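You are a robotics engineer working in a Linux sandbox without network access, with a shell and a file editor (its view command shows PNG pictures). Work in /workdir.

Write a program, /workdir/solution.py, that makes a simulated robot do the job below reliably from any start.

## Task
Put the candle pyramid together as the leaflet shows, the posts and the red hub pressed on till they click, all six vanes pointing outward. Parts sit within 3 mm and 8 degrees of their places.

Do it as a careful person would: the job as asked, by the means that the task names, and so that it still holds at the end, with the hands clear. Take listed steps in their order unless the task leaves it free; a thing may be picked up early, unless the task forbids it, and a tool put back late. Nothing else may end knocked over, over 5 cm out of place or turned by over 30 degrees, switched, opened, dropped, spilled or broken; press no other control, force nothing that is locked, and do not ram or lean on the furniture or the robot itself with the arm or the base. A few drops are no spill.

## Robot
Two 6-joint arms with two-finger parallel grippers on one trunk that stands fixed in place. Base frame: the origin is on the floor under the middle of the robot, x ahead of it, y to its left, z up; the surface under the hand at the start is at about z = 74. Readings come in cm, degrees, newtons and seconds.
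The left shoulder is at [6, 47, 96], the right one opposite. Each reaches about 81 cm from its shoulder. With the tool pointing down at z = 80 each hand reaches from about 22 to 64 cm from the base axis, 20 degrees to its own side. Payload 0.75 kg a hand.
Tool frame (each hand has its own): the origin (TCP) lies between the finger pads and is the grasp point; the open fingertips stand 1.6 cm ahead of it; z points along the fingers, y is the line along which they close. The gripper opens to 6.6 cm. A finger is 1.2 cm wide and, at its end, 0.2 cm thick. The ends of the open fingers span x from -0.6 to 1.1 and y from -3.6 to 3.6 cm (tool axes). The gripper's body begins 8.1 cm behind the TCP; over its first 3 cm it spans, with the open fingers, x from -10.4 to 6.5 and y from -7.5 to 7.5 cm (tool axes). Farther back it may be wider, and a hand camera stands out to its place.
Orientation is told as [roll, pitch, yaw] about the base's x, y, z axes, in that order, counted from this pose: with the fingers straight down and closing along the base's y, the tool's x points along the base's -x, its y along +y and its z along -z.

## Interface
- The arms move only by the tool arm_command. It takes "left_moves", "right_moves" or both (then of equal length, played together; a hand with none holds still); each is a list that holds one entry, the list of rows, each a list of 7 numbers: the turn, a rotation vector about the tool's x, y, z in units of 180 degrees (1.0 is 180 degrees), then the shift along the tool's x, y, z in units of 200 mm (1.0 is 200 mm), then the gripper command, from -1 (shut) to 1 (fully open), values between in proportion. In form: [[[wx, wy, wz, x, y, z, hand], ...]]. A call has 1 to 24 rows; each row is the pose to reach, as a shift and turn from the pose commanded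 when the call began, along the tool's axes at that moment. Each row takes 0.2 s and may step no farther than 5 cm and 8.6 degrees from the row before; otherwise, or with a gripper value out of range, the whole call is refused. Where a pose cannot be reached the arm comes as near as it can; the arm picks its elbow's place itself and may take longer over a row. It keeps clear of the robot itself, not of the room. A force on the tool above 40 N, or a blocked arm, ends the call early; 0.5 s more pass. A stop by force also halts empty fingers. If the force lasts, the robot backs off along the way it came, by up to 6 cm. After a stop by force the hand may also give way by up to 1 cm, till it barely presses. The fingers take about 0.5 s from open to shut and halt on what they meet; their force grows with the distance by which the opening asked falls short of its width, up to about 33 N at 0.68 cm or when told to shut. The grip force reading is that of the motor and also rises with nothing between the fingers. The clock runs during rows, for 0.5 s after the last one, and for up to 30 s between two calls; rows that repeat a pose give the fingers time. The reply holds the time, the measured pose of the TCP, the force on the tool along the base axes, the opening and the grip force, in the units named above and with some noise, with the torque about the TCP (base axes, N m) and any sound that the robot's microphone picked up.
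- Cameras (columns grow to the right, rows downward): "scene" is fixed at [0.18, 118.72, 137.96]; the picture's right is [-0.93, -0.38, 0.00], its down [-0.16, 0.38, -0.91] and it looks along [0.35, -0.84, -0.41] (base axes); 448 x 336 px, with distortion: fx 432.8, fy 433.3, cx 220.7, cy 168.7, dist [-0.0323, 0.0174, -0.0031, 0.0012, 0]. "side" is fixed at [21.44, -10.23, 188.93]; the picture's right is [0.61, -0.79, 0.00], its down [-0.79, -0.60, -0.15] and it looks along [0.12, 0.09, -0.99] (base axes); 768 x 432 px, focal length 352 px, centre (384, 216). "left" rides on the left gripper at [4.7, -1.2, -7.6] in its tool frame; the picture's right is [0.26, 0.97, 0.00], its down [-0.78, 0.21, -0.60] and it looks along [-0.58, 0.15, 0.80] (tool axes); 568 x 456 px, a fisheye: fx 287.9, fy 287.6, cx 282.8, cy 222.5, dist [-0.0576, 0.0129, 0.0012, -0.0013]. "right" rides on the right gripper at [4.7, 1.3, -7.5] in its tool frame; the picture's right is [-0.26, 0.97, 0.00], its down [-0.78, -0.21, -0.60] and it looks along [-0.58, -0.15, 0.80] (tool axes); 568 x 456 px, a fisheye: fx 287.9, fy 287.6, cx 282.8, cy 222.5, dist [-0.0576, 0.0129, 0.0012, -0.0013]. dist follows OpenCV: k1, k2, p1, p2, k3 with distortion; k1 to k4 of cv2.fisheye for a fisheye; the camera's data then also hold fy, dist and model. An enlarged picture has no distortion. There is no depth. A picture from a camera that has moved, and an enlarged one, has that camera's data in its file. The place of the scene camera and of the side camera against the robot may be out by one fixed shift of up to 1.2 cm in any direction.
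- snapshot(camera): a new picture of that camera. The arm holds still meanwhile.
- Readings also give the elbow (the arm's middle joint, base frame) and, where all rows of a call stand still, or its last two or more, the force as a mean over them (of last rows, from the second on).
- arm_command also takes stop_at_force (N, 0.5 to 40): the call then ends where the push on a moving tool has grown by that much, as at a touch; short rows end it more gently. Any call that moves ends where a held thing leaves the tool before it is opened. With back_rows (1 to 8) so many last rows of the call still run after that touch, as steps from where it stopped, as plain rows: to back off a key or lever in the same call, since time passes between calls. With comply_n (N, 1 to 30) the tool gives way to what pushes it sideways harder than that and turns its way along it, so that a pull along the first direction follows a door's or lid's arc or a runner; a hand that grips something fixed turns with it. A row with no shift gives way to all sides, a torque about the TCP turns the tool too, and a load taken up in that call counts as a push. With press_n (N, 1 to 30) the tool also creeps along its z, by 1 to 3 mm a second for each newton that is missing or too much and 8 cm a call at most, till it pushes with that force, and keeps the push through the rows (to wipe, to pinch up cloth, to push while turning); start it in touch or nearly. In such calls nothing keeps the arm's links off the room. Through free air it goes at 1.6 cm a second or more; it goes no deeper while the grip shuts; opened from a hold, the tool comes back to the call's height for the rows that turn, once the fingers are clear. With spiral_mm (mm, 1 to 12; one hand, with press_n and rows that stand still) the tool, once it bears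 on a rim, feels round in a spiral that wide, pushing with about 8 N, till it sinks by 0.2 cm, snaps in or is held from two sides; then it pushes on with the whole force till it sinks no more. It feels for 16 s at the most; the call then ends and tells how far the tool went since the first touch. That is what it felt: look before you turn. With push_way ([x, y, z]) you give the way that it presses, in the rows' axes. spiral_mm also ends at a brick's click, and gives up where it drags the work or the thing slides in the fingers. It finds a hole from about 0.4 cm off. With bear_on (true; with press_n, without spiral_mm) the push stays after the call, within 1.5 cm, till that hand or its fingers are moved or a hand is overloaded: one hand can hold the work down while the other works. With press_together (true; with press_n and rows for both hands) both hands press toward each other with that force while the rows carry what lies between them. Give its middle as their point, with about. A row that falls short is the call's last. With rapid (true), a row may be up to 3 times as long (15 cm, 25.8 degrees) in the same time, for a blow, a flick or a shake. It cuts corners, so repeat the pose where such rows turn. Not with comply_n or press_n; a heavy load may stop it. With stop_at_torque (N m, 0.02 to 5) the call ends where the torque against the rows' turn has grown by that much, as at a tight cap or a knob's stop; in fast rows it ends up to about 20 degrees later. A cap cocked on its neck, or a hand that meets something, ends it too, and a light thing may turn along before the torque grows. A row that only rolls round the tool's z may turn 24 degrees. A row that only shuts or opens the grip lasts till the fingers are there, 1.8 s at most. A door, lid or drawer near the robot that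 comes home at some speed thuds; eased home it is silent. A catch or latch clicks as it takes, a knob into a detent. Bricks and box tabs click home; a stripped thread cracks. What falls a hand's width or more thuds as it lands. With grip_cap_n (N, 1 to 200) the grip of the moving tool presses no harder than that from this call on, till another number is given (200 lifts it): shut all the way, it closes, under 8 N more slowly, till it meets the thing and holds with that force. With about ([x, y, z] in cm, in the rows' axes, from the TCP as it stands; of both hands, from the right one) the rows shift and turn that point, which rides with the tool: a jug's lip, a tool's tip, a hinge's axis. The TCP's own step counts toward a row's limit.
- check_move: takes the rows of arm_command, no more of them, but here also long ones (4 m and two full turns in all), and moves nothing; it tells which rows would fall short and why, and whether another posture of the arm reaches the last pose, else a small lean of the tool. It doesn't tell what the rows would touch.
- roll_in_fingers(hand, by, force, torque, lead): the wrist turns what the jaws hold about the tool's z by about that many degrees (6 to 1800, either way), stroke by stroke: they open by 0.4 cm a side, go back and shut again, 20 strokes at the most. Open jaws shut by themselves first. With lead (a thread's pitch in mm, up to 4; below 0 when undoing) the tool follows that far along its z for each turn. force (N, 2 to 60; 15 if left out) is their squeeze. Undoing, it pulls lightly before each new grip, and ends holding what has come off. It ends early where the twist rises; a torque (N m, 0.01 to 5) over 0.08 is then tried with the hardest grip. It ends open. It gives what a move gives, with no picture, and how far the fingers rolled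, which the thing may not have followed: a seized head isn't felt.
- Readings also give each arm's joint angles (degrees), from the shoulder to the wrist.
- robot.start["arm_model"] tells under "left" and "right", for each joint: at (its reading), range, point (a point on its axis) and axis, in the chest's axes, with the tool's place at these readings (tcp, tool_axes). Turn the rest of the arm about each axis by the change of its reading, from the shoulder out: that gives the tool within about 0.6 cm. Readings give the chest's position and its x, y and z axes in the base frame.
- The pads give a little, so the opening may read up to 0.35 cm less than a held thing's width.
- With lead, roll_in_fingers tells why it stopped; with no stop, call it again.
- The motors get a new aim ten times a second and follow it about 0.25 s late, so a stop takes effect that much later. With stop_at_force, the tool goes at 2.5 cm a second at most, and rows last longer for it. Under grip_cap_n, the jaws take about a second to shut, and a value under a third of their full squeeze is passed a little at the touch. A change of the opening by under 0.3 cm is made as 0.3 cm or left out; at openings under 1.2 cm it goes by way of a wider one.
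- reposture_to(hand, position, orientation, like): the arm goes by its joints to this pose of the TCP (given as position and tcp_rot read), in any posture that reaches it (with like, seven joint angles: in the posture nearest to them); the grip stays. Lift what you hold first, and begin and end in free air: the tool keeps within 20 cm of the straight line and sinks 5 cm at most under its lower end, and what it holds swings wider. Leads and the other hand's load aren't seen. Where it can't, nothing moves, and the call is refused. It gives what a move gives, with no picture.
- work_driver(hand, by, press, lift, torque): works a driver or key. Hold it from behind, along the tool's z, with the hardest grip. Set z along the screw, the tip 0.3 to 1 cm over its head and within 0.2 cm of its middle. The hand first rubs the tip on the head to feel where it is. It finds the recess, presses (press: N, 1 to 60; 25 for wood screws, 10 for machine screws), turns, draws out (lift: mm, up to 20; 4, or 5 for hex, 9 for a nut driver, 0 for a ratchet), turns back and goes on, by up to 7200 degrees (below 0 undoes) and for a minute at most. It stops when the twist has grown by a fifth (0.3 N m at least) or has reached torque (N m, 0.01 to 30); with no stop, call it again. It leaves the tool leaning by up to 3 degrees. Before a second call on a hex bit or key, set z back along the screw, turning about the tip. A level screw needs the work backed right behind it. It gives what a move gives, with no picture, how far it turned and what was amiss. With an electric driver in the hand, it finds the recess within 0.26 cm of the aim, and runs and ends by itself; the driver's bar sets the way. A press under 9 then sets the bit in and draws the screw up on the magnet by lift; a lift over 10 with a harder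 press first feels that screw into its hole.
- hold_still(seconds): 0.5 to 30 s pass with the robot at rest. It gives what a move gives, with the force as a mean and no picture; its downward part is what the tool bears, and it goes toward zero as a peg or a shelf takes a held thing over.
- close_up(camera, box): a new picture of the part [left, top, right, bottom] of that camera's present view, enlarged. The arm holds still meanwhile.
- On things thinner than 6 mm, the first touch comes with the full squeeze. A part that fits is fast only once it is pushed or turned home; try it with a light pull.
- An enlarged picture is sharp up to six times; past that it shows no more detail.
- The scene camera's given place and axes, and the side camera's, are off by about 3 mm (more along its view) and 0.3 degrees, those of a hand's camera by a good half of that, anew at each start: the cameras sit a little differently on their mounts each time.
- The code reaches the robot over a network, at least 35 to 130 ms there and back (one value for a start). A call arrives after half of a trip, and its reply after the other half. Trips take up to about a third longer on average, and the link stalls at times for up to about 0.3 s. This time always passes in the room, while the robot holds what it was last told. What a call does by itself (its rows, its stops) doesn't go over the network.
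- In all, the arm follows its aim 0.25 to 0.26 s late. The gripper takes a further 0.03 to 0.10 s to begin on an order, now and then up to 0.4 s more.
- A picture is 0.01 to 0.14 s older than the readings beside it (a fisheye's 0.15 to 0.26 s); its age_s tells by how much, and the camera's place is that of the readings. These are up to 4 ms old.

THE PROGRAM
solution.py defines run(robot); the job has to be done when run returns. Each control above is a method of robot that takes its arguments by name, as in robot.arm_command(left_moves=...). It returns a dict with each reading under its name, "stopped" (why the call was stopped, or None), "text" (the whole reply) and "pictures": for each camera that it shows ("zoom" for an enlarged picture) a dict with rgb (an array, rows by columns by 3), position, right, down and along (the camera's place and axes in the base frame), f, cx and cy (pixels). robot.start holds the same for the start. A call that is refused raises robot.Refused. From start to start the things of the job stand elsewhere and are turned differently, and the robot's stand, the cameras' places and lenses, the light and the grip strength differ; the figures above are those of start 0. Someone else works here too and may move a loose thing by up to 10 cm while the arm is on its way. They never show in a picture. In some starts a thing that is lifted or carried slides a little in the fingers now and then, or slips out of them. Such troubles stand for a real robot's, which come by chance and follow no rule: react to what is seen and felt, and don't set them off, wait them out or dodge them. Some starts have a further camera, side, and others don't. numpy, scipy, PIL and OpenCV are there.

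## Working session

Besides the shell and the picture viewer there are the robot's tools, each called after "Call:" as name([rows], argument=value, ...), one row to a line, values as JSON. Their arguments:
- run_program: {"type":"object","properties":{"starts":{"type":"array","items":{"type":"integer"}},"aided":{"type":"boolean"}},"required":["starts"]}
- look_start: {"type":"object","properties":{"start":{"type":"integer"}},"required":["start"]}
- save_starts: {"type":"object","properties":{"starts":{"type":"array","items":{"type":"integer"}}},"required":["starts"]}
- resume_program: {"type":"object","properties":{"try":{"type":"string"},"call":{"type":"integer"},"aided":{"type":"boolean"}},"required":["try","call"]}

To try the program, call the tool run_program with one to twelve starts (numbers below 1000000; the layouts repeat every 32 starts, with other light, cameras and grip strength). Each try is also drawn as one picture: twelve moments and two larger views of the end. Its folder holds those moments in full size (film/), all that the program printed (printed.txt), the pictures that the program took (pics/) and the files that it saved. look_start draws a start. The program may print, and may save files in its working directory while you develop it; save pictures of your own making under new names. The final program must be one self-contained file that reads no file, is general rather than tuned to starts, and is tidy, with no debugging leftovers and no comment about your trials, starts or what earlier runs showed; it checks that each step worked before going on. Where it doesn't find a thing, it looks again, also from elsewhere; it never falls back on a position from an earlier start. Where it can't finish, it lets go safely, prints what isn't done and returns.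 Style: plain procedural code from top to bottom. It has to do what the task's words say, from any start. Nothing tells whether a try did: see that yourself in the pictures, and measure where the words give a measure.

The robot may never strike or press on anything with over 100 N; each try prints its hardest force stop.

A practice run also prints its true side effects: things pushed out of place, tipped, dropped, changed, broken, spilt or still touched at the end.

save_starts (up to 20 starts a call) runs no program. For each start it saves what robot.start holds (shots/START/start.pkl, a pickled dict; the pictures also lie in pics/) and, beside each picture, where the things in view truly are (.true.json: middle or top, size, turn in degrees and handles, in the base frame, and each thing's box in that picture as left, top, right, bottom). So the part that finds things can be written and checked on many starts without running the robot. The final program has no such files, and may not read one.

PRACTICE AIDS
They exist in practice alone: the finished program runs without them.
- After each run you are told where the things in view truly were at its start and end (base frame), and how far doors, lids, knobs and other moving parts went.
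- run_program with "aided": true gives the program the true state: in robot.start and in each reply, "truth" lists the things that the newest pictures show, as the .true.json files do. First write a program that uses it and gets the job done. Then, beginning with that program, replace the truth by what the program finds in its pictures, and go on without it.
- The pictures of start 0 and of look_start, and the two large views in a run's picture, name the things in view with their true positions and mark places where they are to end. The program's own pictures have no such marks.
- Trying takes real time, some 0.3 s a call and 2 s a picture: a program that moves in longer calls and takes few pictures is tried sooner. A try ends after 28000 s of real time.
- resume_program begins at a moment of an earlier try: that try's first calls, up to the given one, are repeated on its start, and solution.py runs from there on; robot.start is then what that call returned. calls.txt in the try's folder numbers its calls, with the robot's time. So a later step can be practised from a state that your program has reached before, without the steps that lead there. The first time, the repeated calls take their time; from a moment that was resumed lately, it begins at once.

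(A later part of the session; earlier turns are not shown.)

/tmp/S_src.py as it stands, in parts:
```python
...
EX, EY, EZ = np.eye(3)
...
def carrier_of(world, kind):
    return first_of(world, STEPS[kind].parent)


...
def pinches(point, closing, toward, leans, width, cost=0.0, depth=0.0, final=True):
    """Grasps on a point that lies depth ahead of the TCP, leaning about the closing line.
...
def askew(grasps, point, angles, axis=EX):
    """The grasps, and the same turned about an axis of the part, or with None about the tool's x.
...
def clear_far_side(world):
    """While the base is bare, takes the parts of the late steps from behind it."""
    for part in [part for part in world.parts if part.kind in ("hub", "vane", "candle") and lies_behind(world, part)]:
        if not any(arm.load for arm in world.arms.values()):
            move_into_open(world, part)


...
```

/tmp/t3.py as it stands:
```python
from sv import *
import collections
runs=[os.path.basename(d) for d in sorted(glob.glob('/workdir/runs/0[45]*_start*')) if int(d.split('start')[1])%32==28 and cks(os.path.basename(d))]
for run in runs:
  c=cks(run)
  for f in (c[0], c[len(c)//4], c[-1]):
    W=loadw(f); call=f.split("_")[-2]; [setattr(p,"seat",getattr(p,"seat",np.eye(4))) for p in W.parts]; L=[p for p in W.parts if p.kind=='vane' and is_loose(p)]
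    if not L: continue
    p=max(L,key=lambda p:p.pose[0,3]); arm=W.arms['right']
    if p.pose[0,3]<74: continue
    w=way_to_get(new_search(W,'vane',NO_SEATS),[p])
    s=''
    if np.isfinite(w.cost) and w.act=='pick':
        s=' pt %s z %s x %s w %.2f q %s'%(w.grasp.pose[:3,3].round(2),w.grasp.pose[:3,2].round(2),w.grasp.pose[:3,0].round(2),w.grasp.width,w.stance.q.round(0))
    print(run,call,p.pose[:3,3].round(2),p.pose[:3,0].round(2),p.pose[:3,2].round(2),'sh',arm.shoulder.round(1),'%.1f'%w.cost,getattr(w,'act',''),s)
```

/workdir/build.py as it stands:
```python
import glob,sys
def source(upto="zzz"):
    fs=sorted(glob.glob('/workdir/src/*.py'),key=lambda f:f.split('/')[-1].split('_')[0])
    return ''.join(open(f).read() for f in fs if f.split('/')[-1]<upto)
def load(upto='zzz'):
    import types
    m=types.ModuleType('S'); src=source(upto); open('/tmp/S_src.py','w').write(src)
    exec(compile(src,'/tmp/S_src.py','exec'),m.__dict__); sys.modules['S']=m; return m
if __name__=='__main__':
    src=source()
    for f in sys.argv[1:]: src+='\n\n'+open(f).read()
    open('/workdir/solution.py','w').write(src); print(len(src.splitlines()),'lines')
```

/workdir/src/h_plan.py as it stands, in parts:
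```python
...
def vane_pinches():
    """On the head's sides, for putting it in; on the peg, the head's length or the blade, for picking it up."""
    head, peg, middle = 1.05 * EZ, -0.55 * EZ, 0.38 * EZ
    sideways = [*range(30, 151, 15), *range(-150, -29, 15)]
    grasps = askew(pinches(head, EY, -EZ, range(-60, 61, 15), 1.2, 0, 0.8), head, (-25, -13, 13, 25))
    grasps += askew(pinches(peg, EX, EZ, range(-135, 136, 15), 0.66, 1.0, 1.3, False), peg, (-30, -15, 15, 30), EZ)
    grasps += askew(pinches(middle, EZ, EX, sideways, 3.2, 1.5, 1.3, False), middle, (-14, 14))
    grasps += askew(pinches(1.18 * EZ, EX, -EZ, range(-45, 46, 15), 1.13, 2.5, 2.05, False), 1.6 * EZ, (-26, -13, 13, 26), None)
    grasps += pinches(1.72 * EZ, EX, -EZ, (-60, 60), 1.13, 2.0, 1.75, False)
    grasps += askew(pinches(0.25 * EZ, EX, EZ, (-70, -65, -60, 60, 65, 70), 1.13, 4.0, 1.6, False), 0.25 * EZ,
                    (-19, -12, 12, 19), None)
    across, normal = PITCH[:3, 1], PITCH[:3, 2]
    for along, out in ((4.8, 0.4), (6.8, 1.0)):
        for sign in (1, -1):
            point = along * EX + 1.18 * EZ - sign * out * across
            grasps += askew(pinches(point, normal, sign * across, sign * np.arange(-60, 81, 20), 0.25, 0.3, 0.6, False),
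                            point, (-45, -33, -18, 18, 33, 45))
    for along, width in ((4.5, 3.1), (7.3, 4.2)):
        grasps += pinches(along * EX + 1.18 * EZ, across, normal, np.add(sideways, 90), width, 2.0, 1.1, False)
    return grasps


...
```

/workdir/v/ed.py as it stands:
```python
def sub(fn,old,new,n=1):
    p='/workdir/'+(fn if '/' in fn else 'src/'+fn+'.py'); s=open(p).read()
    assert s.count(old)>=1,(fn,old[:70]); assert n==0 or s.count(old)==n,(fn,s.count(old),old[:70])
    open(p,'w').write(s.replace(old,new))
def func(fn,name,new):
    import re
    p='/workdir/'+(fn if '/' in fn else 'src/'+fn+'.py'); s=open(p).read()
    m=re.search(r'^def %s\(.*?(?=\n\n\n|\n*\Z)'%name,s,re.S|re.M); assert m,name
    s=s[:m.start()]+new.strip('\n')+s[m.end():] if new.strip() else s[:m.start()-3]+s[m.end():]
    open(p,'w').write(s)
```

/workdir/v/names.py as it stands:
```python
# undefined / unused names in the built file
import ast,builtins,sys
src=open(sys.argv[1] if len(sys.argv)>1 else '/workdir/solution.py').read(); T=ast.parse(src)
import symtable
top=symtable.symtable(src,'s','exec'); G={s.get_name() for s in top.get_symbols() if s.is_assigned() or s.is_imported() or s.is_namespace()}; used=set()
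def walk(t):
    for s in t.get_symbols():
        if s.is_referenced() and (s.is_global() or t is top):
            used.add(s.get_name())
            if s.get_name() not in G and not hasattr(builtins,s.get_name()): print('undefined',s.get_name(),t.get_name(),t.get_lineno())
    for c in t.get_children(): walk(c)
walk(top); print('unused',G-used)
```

```bash
cd /workdir && cat > /tmp/e.py <<'E'
from ed import *
sub('h_plan','''    grasps += askew(pinches(0.25 * EZ, EX, EZ, (-70, -65, -60, 60, 65, 70), 1.13, 4.0, 1.6, False), 0.25 * EZ,
                    (-19, -12, 12, 19), None)
''','''    grasps += askew(pinches(0.3 * EZ, EX, EZ, (-65, -61, -57, 57, 61, 65), 1.13, 4.0, 1.65, False), 0.3 * EZ,
                    (-24, -15, 15, 24), EY)
''')
E
./py /tmp/e.py && python3 build.py v/dev.py && python3 v/names.py && sed -i 's/    w=way_to_get/    W.parts=[o for o in W.parts if o is p or o.kind!="vane" or o.parent]\n    w=way_to_get/; s/for f in (c\[0\], c\[len(c)\/\/4\], c\[-1\])/for f in {c[0], c[-1]}/' /tmp/t3.py && time ./py /tmp/t3.py; cat v/dev.py | head -170
```

```text
2839 lines
undefined patch restore 2750
unused {'run', 'MEETING_SPOTS'}
040_start28 941 [ 76.01 -27.72  74.71] [ 0.58 -0.81  0.1 ] [0.77 0.58 0.26] sh [  6. -47.  96.] 25.3 pick  pt [ 0.   -1.18 -1.11] z [0.   0.87 0.5 ] x [ 0.    0.5  -0.87] w 0.66 q [ 11.  68.  45.  31.  27. -50.]
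040_start28 76 [ 76.02 -27.69  74.65] [ 0.61 -0.79  0.08] [0.75 0.6  0.27] sh [  6. -47.  96.] 26.3 pick  pt [-0.21 -1.44 -0.49] z [0.14 0.84 0.53] x [-0.22  0.54 -0.81] w 1.56 q [ 13.  67.  50.  26.  16. -32.]
042_start92 427 [ 76.17 -27.72  74.73] [ 0.61 -0.79  0.04] [0.76 0.6  0.26] sh [  6. -47.  96.] 28.5 pick  pt [-0.29 -1.49 -0.35] z [0.2  0.87 0.44] x [-0.36  0.48 -0.8 ] w 1.82 q [15. 69. 43.  7. 25. -3.]
042_start92 74 [ 76.06 -27.7   74.54] [ 0.61 -0.79  0.07] [0.75 0.6  0.26] sh [  6. -47.  96.] 28.4 pick  pt [-0.29 -1.49 -0.35] z [0.2  0.87 0.44] x [-0.36  0.48 -0.8 ] w 1.82 q [15. 68. 44.  3. 23. -1.]
053_start124 746 [ 76.05 -27.92  74.54] [ 0.59 -0.8   0.1 ] [0.75 0.59 0.31] sh [  6. -47.  96.] 28.2 pick  pt [-0.25 -1.54 -0.25] z [0.17 0.91 0.39] x [-0.37  0.42 -0.83] w 1.82 q [15. 68. 44.  1. 24.  2.]
053_start124 75 [ 76.02 -27.89  74.63] [ 0.6  -0.79  0.08] [0.76 0.6  0.26] sh [  6. -47.  96.] 27.6 pick  pt [-0.29 -1.49 -0.35] z [0.2  0.87 0.44] x [-0.36  0.48 -0.8 ] w 1.82 q [15. 67. 45.  2. 23.  1.]
054_start1020 73 [ 76.04 -27.69  74.47] [ 0.61 -0.79  0.07] [0.75 0.6  0.28] sh [  6. -47.  96.] 26.4 pick  pt [-0.21 -1.44 -0.49] z [0.14 0.84 0.53] x [-0.22  0.54 -0.81] w 1.56 q [ 13.  67.  50.  31.  16. -37.]
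054_start1052 183 [ 75.99 -27.73  74.6 ] [ 0.61 -0.79  0.06] [0.76 0.6  0.27] sh [  6. -47.  96.] 26.2 pick  pt [-0.33 -1.44 -0.44] z [0.22 0.84 0.5 ] x [-0.34  0.54 -0.77] w 1.82 q [15. 66. 50.  5. 15. -2.]
054_start1084 75 [ 76.04 -27.8   74.61] [ 0.6  -0.79  0.07] [0.76 0.6  0.26] sh [  6. -47.  96.] 28.2 pick  pt [-0.29 -1.49 -0.35] z [0.2  0.87 0.44] x [-0.36  0.48 -0.8 ] w 1.82 q [15. 68. 44.  2. 24.  0.]
054_start1116 74 [ 76.23 -27.81  74.49] [ 0.6  -0.79  0.08] [0.76 0.6  0.23] sh [  6. -47.  96.] 29.2 pick  pt [-0.33 -1.44 -0.44] z [0.22 0.84 0.5 ] x [-0.34  0.54 -0.77] w 1.32 q [15. 67. 47. -0. 19.  2.]
055_start1020 73 [ 76.01 -27.66  74.45] [ 0.61 -0.79  0.07] [0.75 0.6  0.28] sh [  6. -47.  96.] 26.4 pick  pt [-0.21 -1.44 -0.49] z [0.14 0.84 0.53] x [-0.22  0.54 -0.81] w 1.56 q [ 13.  67.  50.  32.  16. -37.]
055_start1052 187 [ 76.07 -27.74  74.59] [ 0.6  -0.79  0.07] [0.76 0.6  0.27] sh [  6. -47.  96.] 26.3 pick  pt [-0.21 -1.44 -0.49] z [0.14 0.84 0.53] x [-0.22  0.54 -0.81] w 1.56 q [ 13.  67.  49.  25.  17. -31.]
055_start1084 74 [ 76.11 -27.82  74.54] [ 0.61 -0.79  0.07] [0.76 0.6  0.25] sh [  6. -47.  96.] 28.7 pick  pt [-0.29 -1.49 -0.35] z [0.2  0.87 0.44] x [-0.36  0.48 -0.8 ] w 1.82 q [15. 68. 43.  3. 24. -0.]
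056_start156 73 [ 76.03 -27.73  74.49] [ 0.61 -0.79  0.06] [0.75 0.6  0.27] sh [  6. -47.  96.] 28.4 pick  pt [-0.29 -1.49 -0.35] z [0.2  0.87 0.44] x [-0.36  0.48 -0.8 ] w 1.82 q [15. 68. 45.  5. 23. -2.]
056_start156 955 [ 76.01 -27.75  74.53] [ 0.57 -0.81  0.11] [0.77 0.58 0.26] sh [  6. -47.  96.] 27.1 pick  pt [-0.18 -1.49 -0.39] z [0.13 0.87 0.47] x [-0.23  0.48 -0.84] w 1.56 q [ 15.  67.  46.   8.  21. -13.]
np.set_printoptions(precision=2,suppress=True,linewidth=200)
import pickle as _pk, time as _tm, os as _os, re as _re
class Trace:
    def __init__(s,robot,n=0): s._r=robot; s.start=robot.start; s.Refused=robot.Refused; s.n=n; s.t=0; s.last=None
    def __getattr__(s,name):
        f=getattr(s._r,name)
        def g(**k):
            s.n+=1
            try: r=f(**k)
            except s.Refused as e: say('    REFUSED',name,str(e)[:150]); raise
            s.t=r.get('time_s',s.t); s.last=r
            extra=[l for l in r.get('text','').split('\n') if _re.search('click|thud|crack|sound|heard|slid|left the|out of reach',l)]
            if r.get('stopped') or extra: say('   ',name,'STOP=%s'%str(r.get('stopped'))[:110],[e[-90:] for e in extra if e[:7]!='stopped'])
            return r
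        return g
DBG=Record(saved=-1,n=0,moves=[],robot=None)
_log=open('log.txt','w')
def say(*a): print('[%d %.0fs]'%(DBG.robot.n,DBG.robot.t),*a,flush=True,file=_log)
def snap(tag,view,items=()):
    im=view.rgb[:,:,::-1].copy()
    for S,T in items:
        E=seen_edges(view,S,T,most=1500)
        for p in E.pixels.round().astype(int): im[p[1]:p[1]+2,p[0]:p[0]+1]=(255,60,255)
    DBG.n+=1; cv2.putText(im,'%d %s'%(DBG.n,tag),(4,20),0,0.65,(0,255,255),2); cv2.imwrite('d%03d_%s.jpg'%(DBG.n,tag.split()[0]),im,[1,85])
_look=look; _looks=open('looks.txt','w')
def look(arm,*a,**k):
    v=_look(arm,*a,**k); print(__import__('json').dumps([arm.side,v.joints.tolist(),v.opening]),file=_looks,flush=True); return v
_follow=follow
def follow(arm,path,*a,**k):
    s=_follow(arm,path,*a,**k)
    if s: say('follow:',s,arm.q-path[-1])
    return s
_refit=refit
def refit(world,views,part,*a,**k):
    t=_tm.time(); old=pose_of(part); f=_refit(world,views,part,*a,**k); m=MIDDLES[part.kind]
    snap('%s %.2f n%d'%(part.kind,f.score,f.count),views[-1],[(SHAPES[part.kind],f.pose)])
    say('  d%d fit'%DBG.n,part.kind,views[-1].arm.side[0],'%.2f n%d'%(f.score,f.count),'turn',turn_of(f.pose@inv(old)).round(1),'shift',apply(f.pose,m)-apply(old,m),'%.1fs'%(_tm.time()-t))
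    return f
_settle=settle
def settle(arm,point,*a,**k):
    f=arm.force; m=point-arm.pose[:3,3]; r=_settle(arm,point,*a,**k); say('  settle',(100*m).round(),f.round(),'->',(100*(point-arm.pose[:3,3])).round(),arm.force.round()); return r
_go=go
def go(world,arm,goal,*a,**k):
    r=_go(world,arm,goal,*a,**k)
    if not r: say('go failed',arm.side,arm.q,goal)
    return r
def save(world):
    arms=list(world.arms.values()); keep=[(a.robot,a.reply) for a in arms]; r=world.robot
    if r.n==DBG.saved: return
    for a in arms: a.robot=None; a.reply=None
    world.robot=None; lens=[a.lens for a in arms]; DBG.saved=r.n
    for a in arms: a.lens={**a.lens,'rgb':np.zeros(a.lens['rgb'].shape[:2]+(0,),np.uint8)}
    class P(_pk.Pickler):
        def reducer_override(s,o):
            if isinstance(o,Record): return (__import__('argparse').Namespace,(),o.__dict__)
            return NotImplemented
    with open('ck_%d_%.1f.pkl'%(r.n,r.t),'wb') as f: P(f).dump((world,r.n))
    for a,(x,y),l in zip(arms,keep,lens): a.robot,a.reply,a.lens=x,y,l
    world.robot=r
def restore(robot):
    class U(_pk.Unpickler):
        def find_class(s,m,n): return Record if n=='Namespace' else super().find_class(m,n)
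    import glob
    st=robot.hold_still(seconds=0.5); t=st['time_s']; best=None
    for f in sorted(glob.glob('/workdir/runs/*/ck_*.pkl')):
        dt=abs(float(f.split('_')[-1][:-4])-t)
        if dt<40:
            world,n=U(open(f,'rb')).load()
            d=sum(norm(a.read[:3,3]-st[a.side+'_position']) for a in world.arms.values())+dt/100
            if best is None or d<=best[0]: best=(d,world,n,f)
    d,world,n,f=best; print('restored',f,round(d,2),t)
    robot=DBG.robot=world.robot=Trace(robot,n+1); robot.t=t
    for a in world.arms.values(): a.robot=robot; a.reply=st; take_reading(a,st); a.anchored=False
    for p in world.parts: p.failures=0
    world.spoiled={}; h=first_of(world,'hub')
    if h.parent is not None and h.parent.kind=='turntable': h.seat=h.parent.seat@h.seat; h.parent=h.parent.parent
    if 'patch' in globals(): patch(world)
    return world
def logged(name,fmt):
    f=globals()[name]
    def g(*a,**k):
        t=_tm.time(); r=f(*a,**k); say(name,fmt(r,*a),'(%.0fs)'%(_tm.time()-t)); return r
    globals()[name]=g
def _w(w): return 'cost %.1f %s by %d'%(w.cost,w.act,w.by)+(' %s tilt %d w%.1f/%.1f at %s'%(w.arm.side,angle(w.stance.pose[:3,2],-EZ),w.grasp.width,w.grasp.plain.width,w.part.pose[:2,3].round()) if w.act=='pick' else ' tilt %d'%angle(w.stance.pose[:3,2],-EZ) if w.act=='place' else ' %s %s'%(w.arm.side,w.shift) if w.act=='drag' else ' w%.1f'%w.grasp.width)
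for _n in ('drag','pick','hand_over','place'): logged(_n,lambda r,W,p,w:'%s %s open %s clicks %d'%(p.kind,r,[a.opening for a in W.arms.values()],sum(a.clicks for a in W.arms.values())))
logged('swing',lambda r,W,p,by:'%s %d %s'%(p.kind,by,r))

def quiet(name,report):
    f=globals()[name]
    def g(world,part,seat,*a,**k):
        global look,refit
        vs=[]; fs=[]; lk,rf=look,refit
        def look(*a,**k): vs.append(lk(*a,**k)); return vs[-1]
        def refit(*a,**k): fs.append(_refit(*a,**k)); return fs[-1]
        try: r=f(world,part,seat,*a,**k)
        finally: look,refit=lk,rf
        for v in vs: snap(name[4:],v,[(x.shape,x.pose) for x in fs]+([(SHAPES[part.kind],pose_of(part))] if len(fs)==1 else []))
        t=tip_of(part.kind); sc=' '.join('%.2f/%d'%(x.score,x.count) for x in fs)
        if r is None or r is GONE: say('  d%d'%DBG.n,name[4:],'NOT SEEN' if r is None else 'NOT SEEN GONE',part.kind,sc)
        elif name=='see_seat': say('  d%d'%DBG.n,'seat',part.kind,len(vs),sc,(100*(apply(pose_of(part),t)-apply(r,t))).round(),turn_of(pose_of(part)@inv(r)).round(1))
        else: say('  d%d'%DBG.n,'amiss',part.kind,sc,(100*r.aside[:2]).round(),'h %d lean %.1f'%(100*r.height,r.lean))
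        return r
    globals()[name]=g
quiet('see_seat',0); quiet('see_amiss',0)
_push=push_down
def push_down(arm,start,point,force,play=0.0,aside=ORIGIN):
    r=_push(arm,start,point,force,play,aside); say('    push',force,(100*aside[:2]).round(),'read',(100*(arm.pose-links(arm.shoulder,start)[2])[:3,3]).round(),(arm.q-start).round(1),np.round(arm.reply.get(arm.side+'_mean force',arm.force),1)); return r

logged('next_way',lambda r,W,k:'== %s %s'%(k,_w(r) if r.cost<np.inf else 'NO WAY'))
_carry_out=carry_out
def carry_out(world,way):
    if not first_of(world,'turntable').parent and way.part.kind!='turntable': say('== early',way.part.kind,_w(way))
    return _carry_out(world,way)
logged('look_for_lost',lambda r,W:'parts %d'%len(W.parts))
logged('set_down',lambda r,W,a:str(r)); logged('inspect',lambda r,W:str(r)); logged('sits_well',lambda r,W,p,*a:'%s %s'%(p.kind,r))
logged('take_stock',lambda r,W,v:'%s views %d %s'%(r,len(v),' '.join('%s%s'%(p.kind[:4],'?'*p.lost) for p in W.parts if is_loose(p) and (p.lost or not r))))
logged('tune_by_base',lambda r,W,*a:'%s table %.2f %s'%(None if r is None else r[:3,3],W.table,W.tuning.reshape(2,12)[:,:6].ravel()))
logged('press_again',lambda r,W:'missing %d'%missing_clicks(W))
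_next_step=next_step
def next_step(world):
    save(world); n=sum(p.parent is not None for p in world.parts)
    if n>DBG.most: DBG.most,DBG.since=n,DBG.robot.t
    if _os.path.exists('/workdir/STOP') or DBG.stop(world) or DBG.robot.t-DBG.since>DBG.patience: raise SystemExit
    return _next_step(world)
DBG.stop=lambda world:False; DBG.most=-1; DBG.patience=420
def run(robot):
    import resource,traceback
    try:
        if 'arm_model' not in robot.start or robot.start.get('time_s',1)>0: world=restore(robot)
        else:
            DBG.robot=Trace(robot); world=new_world(DBG.robot)
            if not survey(world): print('NO BASE'); return
            for p in world.parts: say('  :',p.kind,p.pose[:3,3].round(1),p.pose[:3,2].round(2))
            save(world); say('surveyed; MB',resource.getrusage(0).ru_maxrss//1024)
        if not any(p.parent or p.holder for p in world.parts): turn_base(world); clear_far_side(world)
        assemble(world); finish(world); say('end; MB',resource.getrusage(0).ru_maxrss//1024)
    except SystemExit: print('stopped by request at',DBG.most,'parts')
    except Exception: print(traceback.format_exc()[-1500:])

_step_to=step_to
def step_to(part,goal,height,free=True):
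    r=_step_to(part,goal,height,free)
    if part.kind=='crown' and height<2: say('    step',round(height,2),round(r.aside,2),round(r.height,2),turn_of(pose_of(part)@inv(goal)).round(1))
    return r
_set_fingers=set_fingers
def set_fingers(arm,span,rows,force=FULL_GRIP):
    r=_set_fingers(arm,span,rows,force)
    if span==0: say('    shut',force,arm.opening,arm.reply[arm.side+'_grasp_force'])
    return r
real	0m5.442s
user	0m5.372s
sys	0m0.060s
```

```bash
cd /workdir && sed -n 60,135p src/d_parts.py; cat src/o_mend.py; awk 'length>130{print FILENAME": "FNR": "length}' src/*.py
```

```text
    return joined(slab(oblong(0.66, 0.66), -1.2, 0, "wood", 0.05), slab(oblong(1.13, 1.13), 0, 1.96, "wood", 0.12))


def vane_shape():
    half = [(1.2, 0.69), (7.64, 2.12), (8.16, 1.9), (8.38, 1.39)]
    blade = slab([(x, -y) for x, y in half] + half[::-1], -0.1, 0.1, "wood")
    stem = placed(turned([(0.32, 0.57), (0.32, 1.83), (0, 1.83)], "wood"), spin(90 * EY))
    return joined(head_shape(), placed(joined(blade, stem), frame(1.18 * EZ) @ PITCH))


def candle_shape():
    return turned([(0, 0), (0.58, 0), (0.675, 0.1), (0.675, 6.6), (0.15, 7.3), (0, 7.3)], "red")


def leaflet_shape():
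    """The leaning board with its stand; the origin is the middle of its lower edge."""
    stand = block([(x, y, z) for y in (-12, 12) for x, z in ((2, 0), (LEAF[0], LEAF[1] - 2), (28, 0))], "white")
    board = block([(x + dx, y, z) for y in (-21, 21) for x, z in ((0, 0.3), LEAF) for dx in (0, 0.3)], "white")
    return shape([board.edges], [], np.concatenate([board.pieces, stand.pieces]), board.corners + stand.corners)


LEAF = (14.6, 26.0)
SHAPES = {"base": base_shape(), "turntable": turntable_shape(), "tree": tree_shape(), "post": post_shape(),
          "crown": crown_shape(), "hub": hub_shape(), "vane": vane_shape(), "candle": candle_shape(),
          "vane head": head_shape(), "leaflet": leaflet_shape(), "wide rack": slab(oblong(16.4, 3), 0, 1.7, "rack"),
          "long rack": joined(slab(oblong(18.9, 2.2), 0, 1.8, "rack"), *[placed(square_hole(0.71, 1.8), frame(x * EX)) for x in (-7, 0, 7)])}
MIDDLES = {"base": ORIGIN, "turntable": 3 * EZ, "tree": 2.4 * EZ, "post": 6.7 * EZ, "crown": EZ, "hub": EZ,
           "vane": np.array([3.0, 0, 1.1]), "candle": 3.6 * EZ, "vane head": 0.6 * EZ, "leaflet": 2 * EX + 3 * EZ,
           "wide rack": EZ, "long rack": EZ}


def ring(radius, z, count, first=0.0):
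    return [spin((first + 360 * k / count) * EZ) @ frame([radius, 0, z]) for k in range(count)]


# In the leaflet's order: the part by which the seats are found, the seats on it, and how deep a part goes in.
STEPS = {
    "turntable": Record(parent="base", seats=ring(0, 0.4, 1), depth=1.4),
    "tree": Record(parent="turntable", seats=ring(3.3, DISC_TOP, 3), depth=1.0),
    "post": Record(parent="base", seats=ring(7.2, 0, 3), depth=1.33),
    "crown": Record(parent="base", seats=ring(0, POST_HEIGHT, 1), depth=1.35),
    "hub": Record(parent="base", seats=ring(0, 0.4 + SHAFT_RING, 1), depth=1.1),
    "vane": Record(parent="hub", seats=ring(3.2, HUB_TOP, 6), depth=1.2),
    "candle": Record(parent="base", seats=ring(8.8, 0.21, 3, 60), depth=1.29),
}


def first_of(world, kind):
    return next((part for part in world.parts if part.kind == kind), None)


def carrier_of(world, kind):
    return first_of(world, STEPS[kind].parent)


def is_loose(part):
    return part.kind != "base" and not part.parent and not part.holder


def hangs(part):
    """Whether a vane's blade hangs down into the gap beside the mat."""
    return part.kind == "vane" and is_loose(part) and part.pose[2, 0] < -0.9 and part.pose[2, 3] < TABLE_HEIGHT + 3


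def is_seated(part):
    return part is not None and (part.kind == "base" or part.parent is not None)


def riders(world, carrier):
    """All parts that sit on the carrier, directly or not."""
    return [rider for part in world.parts if part.parent is carrier for rider in [part] + riders(world, part)]


def free_seats(world, kind):
    taken = [part.seat[:3, 3] for part in world.parts if part.kind == kind and part.parent]
    return [seat for seat in STEPS[kind].seats if all(norm(seat[:3, 3] - spot) > 1 for spot in taken)]


# ------------------------------------------------------------ when things go wrong

# The seated parts that a passing hand could knock out.
EXPOSED = ("vane", "candle")


def views_of(views, part):
    """The nearest views that have the part in them."""
    spot = apply(pose_of(part), MIDDLES[part.kind])
    showing = [view for view in views if in_sight(view, project(view, spot), 25)]
    return sorted(showing, key=lambda view: norm(view.pose[:3, 3] - spot))[:6]


def find_base_again(world, views):
    base, spot = first_of(world, "base"), spot_base(views)
    if spot is not None:
        base.pose = shifted(base.pose, (spot - base.pose)[:3, 3] * [1, 1, 0])
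        found = refit(world, views_of(views, base), base, (1, 1, 8, 1, 1, 0.2), 0, 60)
        if found.sure:
            base.pose, base.lost = found.pose, False


def seat_if_home(world, part):
    """A part that counts as loose but is seen in a free seat counts as seated."""
    carrier = carrier_of(world, part.kind)
    for seat in free_seats(world, part.kind) if is_seated(carrier) else []:
        off = inv(pose_of(carrier) @ seat) @ part.pose
        lean = angle(off[:3, 2], EZ) if part.kind in ROUND else min(norm(turn_of(off @ T)) for T in spins(part.kind))
        if is_home(part.kind, norm(off[:2, 3]), abs(off[2, 3]), lean):
            part.parent, part.seat = carrier, seat @ spin(turn_of(off)[2] * (part.kind in ROUND) * EZ)


def check_known(world, views):
    """Fits the known parts in the views. Loose ones that are gone count as lost; returns the doubtful seated ones."""
    base, doubtful = first_of(world, "base"), []
    if base.lost:
        find_base_again(world, views)
    for part in [base] + [p for kind in STEPS for p in world.parts if p.kind == kind and not p.holder]:
        seeing = views_of(views, part)
        if len(seeing) < 2:
            continue
        carries = part.kind in ("base", "turntable", "hub") and not is_loose(part)
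        found = refit(world, seeing, part, (4, 4, 6, 0.5, 0.5, 0.4), 0, 180 * carries * (part is not base), SHAPES)
        if found.count < 60:
            continue
        off = norm(apply(found.pose, found.pivot) - apply(pose_of(part), found.pivot))
        there = found.score > (LEAST_SCORE[part.kind] if part.lost and is_loose(part) else 0.33) and off < (0.6 if part.parent else 2)
        if there and (carries or is_loose(part)):
            believe(world, part, found.pose)
        part.lost = not there and not part.parent
        if there and is_loose(part):
            seat_if_home(world, part)
        if part.parent and not there and part.kind in EXPOSED:
            doubtful.append(part)
    return doubtful


def look_closer(world, parts):
    """Looks at seated parts from near by; those that are not home count as loose again."""
    for part in parts:
        if part.parent:
            sits_well(world, part, [])


def look_for_lost(world):
    """Looks for what is lost: near where it was, then farther round. What stays lost is forgotten."""
    spots = np.array([pose_of(part)[:3, 3] for part in world.parts if part.lost] or [TABLE_SPOTS.mean(0)])
    apart = norm((TABLE_SPOTS[:, None] - spots)[..., :2], axis=2).min(1)
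    views = []
    for radius, count in ((14, 4), (28, 6), (200, 10)):
        if any(part.lost for part in world.parts) or radius > 100:
            for arm in free_arms(world, spots[0])[:1 if radius < 20 else 2]:
                views += tour(world, arm, TABLE_SPOTS[apart < radius], count, (26, 42), [])
            look_closer(world, check_known(world, views))
            if take_stock(world, views) and not any(part.lost for part in world.parts):
                break
    world.parts = [part for part in world.parts if not (part.lost and is_loose(part))]
    for part in world.parts:
        part.lost = False


def set_down(world, arm):
    """Lays the held part on a free spot of the mat. Returns whether it did."""
    part, room, count = arm.load, room_for(world, arm), 3000
    turns = np.array([tool_turn(*a) for a in world.chance.uniform((-10, -180, -180), (70, 180, 180), (count, 3))])
    poses = np.array([frame(ORIGIN, R @ part.grip[:3, :3]) for R in turns])
    poses[:, :2, 3] = world.chance.uniform(world.mat[0] + 8, np.minimum(world.mat[1] - 8, 62), (count, 2))
    poses[:, 2, 3] = world.table + 0.25 - (poses[:, 2, :3] @ SOLIDS[part.kind].corners.T).min(1)
    tools = poses @ inv(part.grip)
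    q, strain = easiest_postures(arm.shoulder, tools)
    costs = strain + poses[:, 2, :3] @ MIDDLES[part.kind] + poses[:, 2, 3] + norm(tools[:, :3, 3] - arm.pose[:3, 3], axis=1) / 40
    costs -= np.minimum(cKDTree(room.cloud).query(poses[:, :3, 3])[0], 14) / 5
    for k in np.argsort(costs)[:np.isfinite(costs).sum()]:
        if gap(SOLIDS[part.kind], poses[k], room.cloud) >= FAR and stance_cost(room, arm, q[k], open_span(arm.opening), 4) < 1.5:
            if not go(world, arm, nearest_posture(arm, shifted(tools[k], 4 * EZ), q[k])) or glide(arm, tools[k], 1.0, free=False):
                return False
            part.pose, part.holder, part.lost, arm.load = pose_of(part), None, True, None
            let_go(arm)
            return True
    return False


def missing_clicks(world):
    seated = sum(part.kind in CLICKING and part.parent is not None for part in world.parts)
    return seated - sum(arm.clicks for arm in world.arms.values())


def press_again(world):
    """Presses once more on what is likeliest to lack its click; on a post by way of the crown, once that is on."""
    part = min((p for p in world.parts if p.kind in CLICKING and p.parent), key=lambda p: p.pressed)
    part.pressed += 1
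    top, turns = part, spins(part.kind)
    if part.kind == "post" and not free_seats(world, "crown"):
        top = first_of(world, "crown")
        turns = [spin((bearing_of(part.seat[:3, 3]) - bearing_of(top.seat[:3, 0])) * EZ)]
    grasps = [turned_grasp(grasp, T) for grasp in GRASPS[top.kind] if grasp.final for T in turns]
    poses, span = pose_of(top) @ np.array([grasp.pose for grasp in grasps]), open_span(max(grasp.width for grasp in grasps))
    stance, arm = min(((best_stance(room_of(world), arm, poses, span, 0, pushing=True), arm) for arm in world.arms.values()),
                      key=lambda pair: pair[0].cost)
    if stance.cost < np.inf and reach_for(world, arm, top, grasps[stance.index], stance.q):
        set_fingers(arm, 0, 5)
        press_home(world, top, arm, [arm])
        let_go(arm)


def inspect(world):
    """Looks at the finished pyramid from all round. Returns whether every part is still in its place."""
    base = first_of(world, "base")
    points = apply(base.pose, [polar(8, bearing, z) for bearing in range(0, 360, 60) for z in (3, 19)])
    views = [view for arm in world.arms.values() for view in tour(world, arm, points, 4, (27, 40), [])]
    look_closer(world, check_known(world, views))
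    return not any(free_seats(world, kind) for kind in STEPS)
src/d_parts.py: 42: 131
src/d_parts.py: 85: 141
src/g_room.py: 48: 133
src/h2_ways.py: 83: 131
src/i2_find.py: 47: 133
src/i2_find.py: 53: 135
src/o_mend.py: 49: 134
```

```bash
cd /workdir && cat > /tmp/e.py <<'E'
from ed import *
sub('p_job','''        if not any(arm.load for arm in world.arms.values()):
            move_into_open''','''        if carrier_of(world, part.kind) and not any(arm.load for arm in world.arms.values()):
            move_into_open''')
E
./py /tmp/e.py && python3 build.py v/dev.py && python3 v/names.py && tar czf /tmp/bak/src_1615.tgz src v/*.py && ls STOP; df -h /workdir | tail -1
```

```text
2839 lines
undefined patch restore 2750
unused {'MEETING_SPOTS', 'run'}
/dev/vda        252G   16G   66G  20% /
ls: cannot access 'STOP': No such file or directory
```

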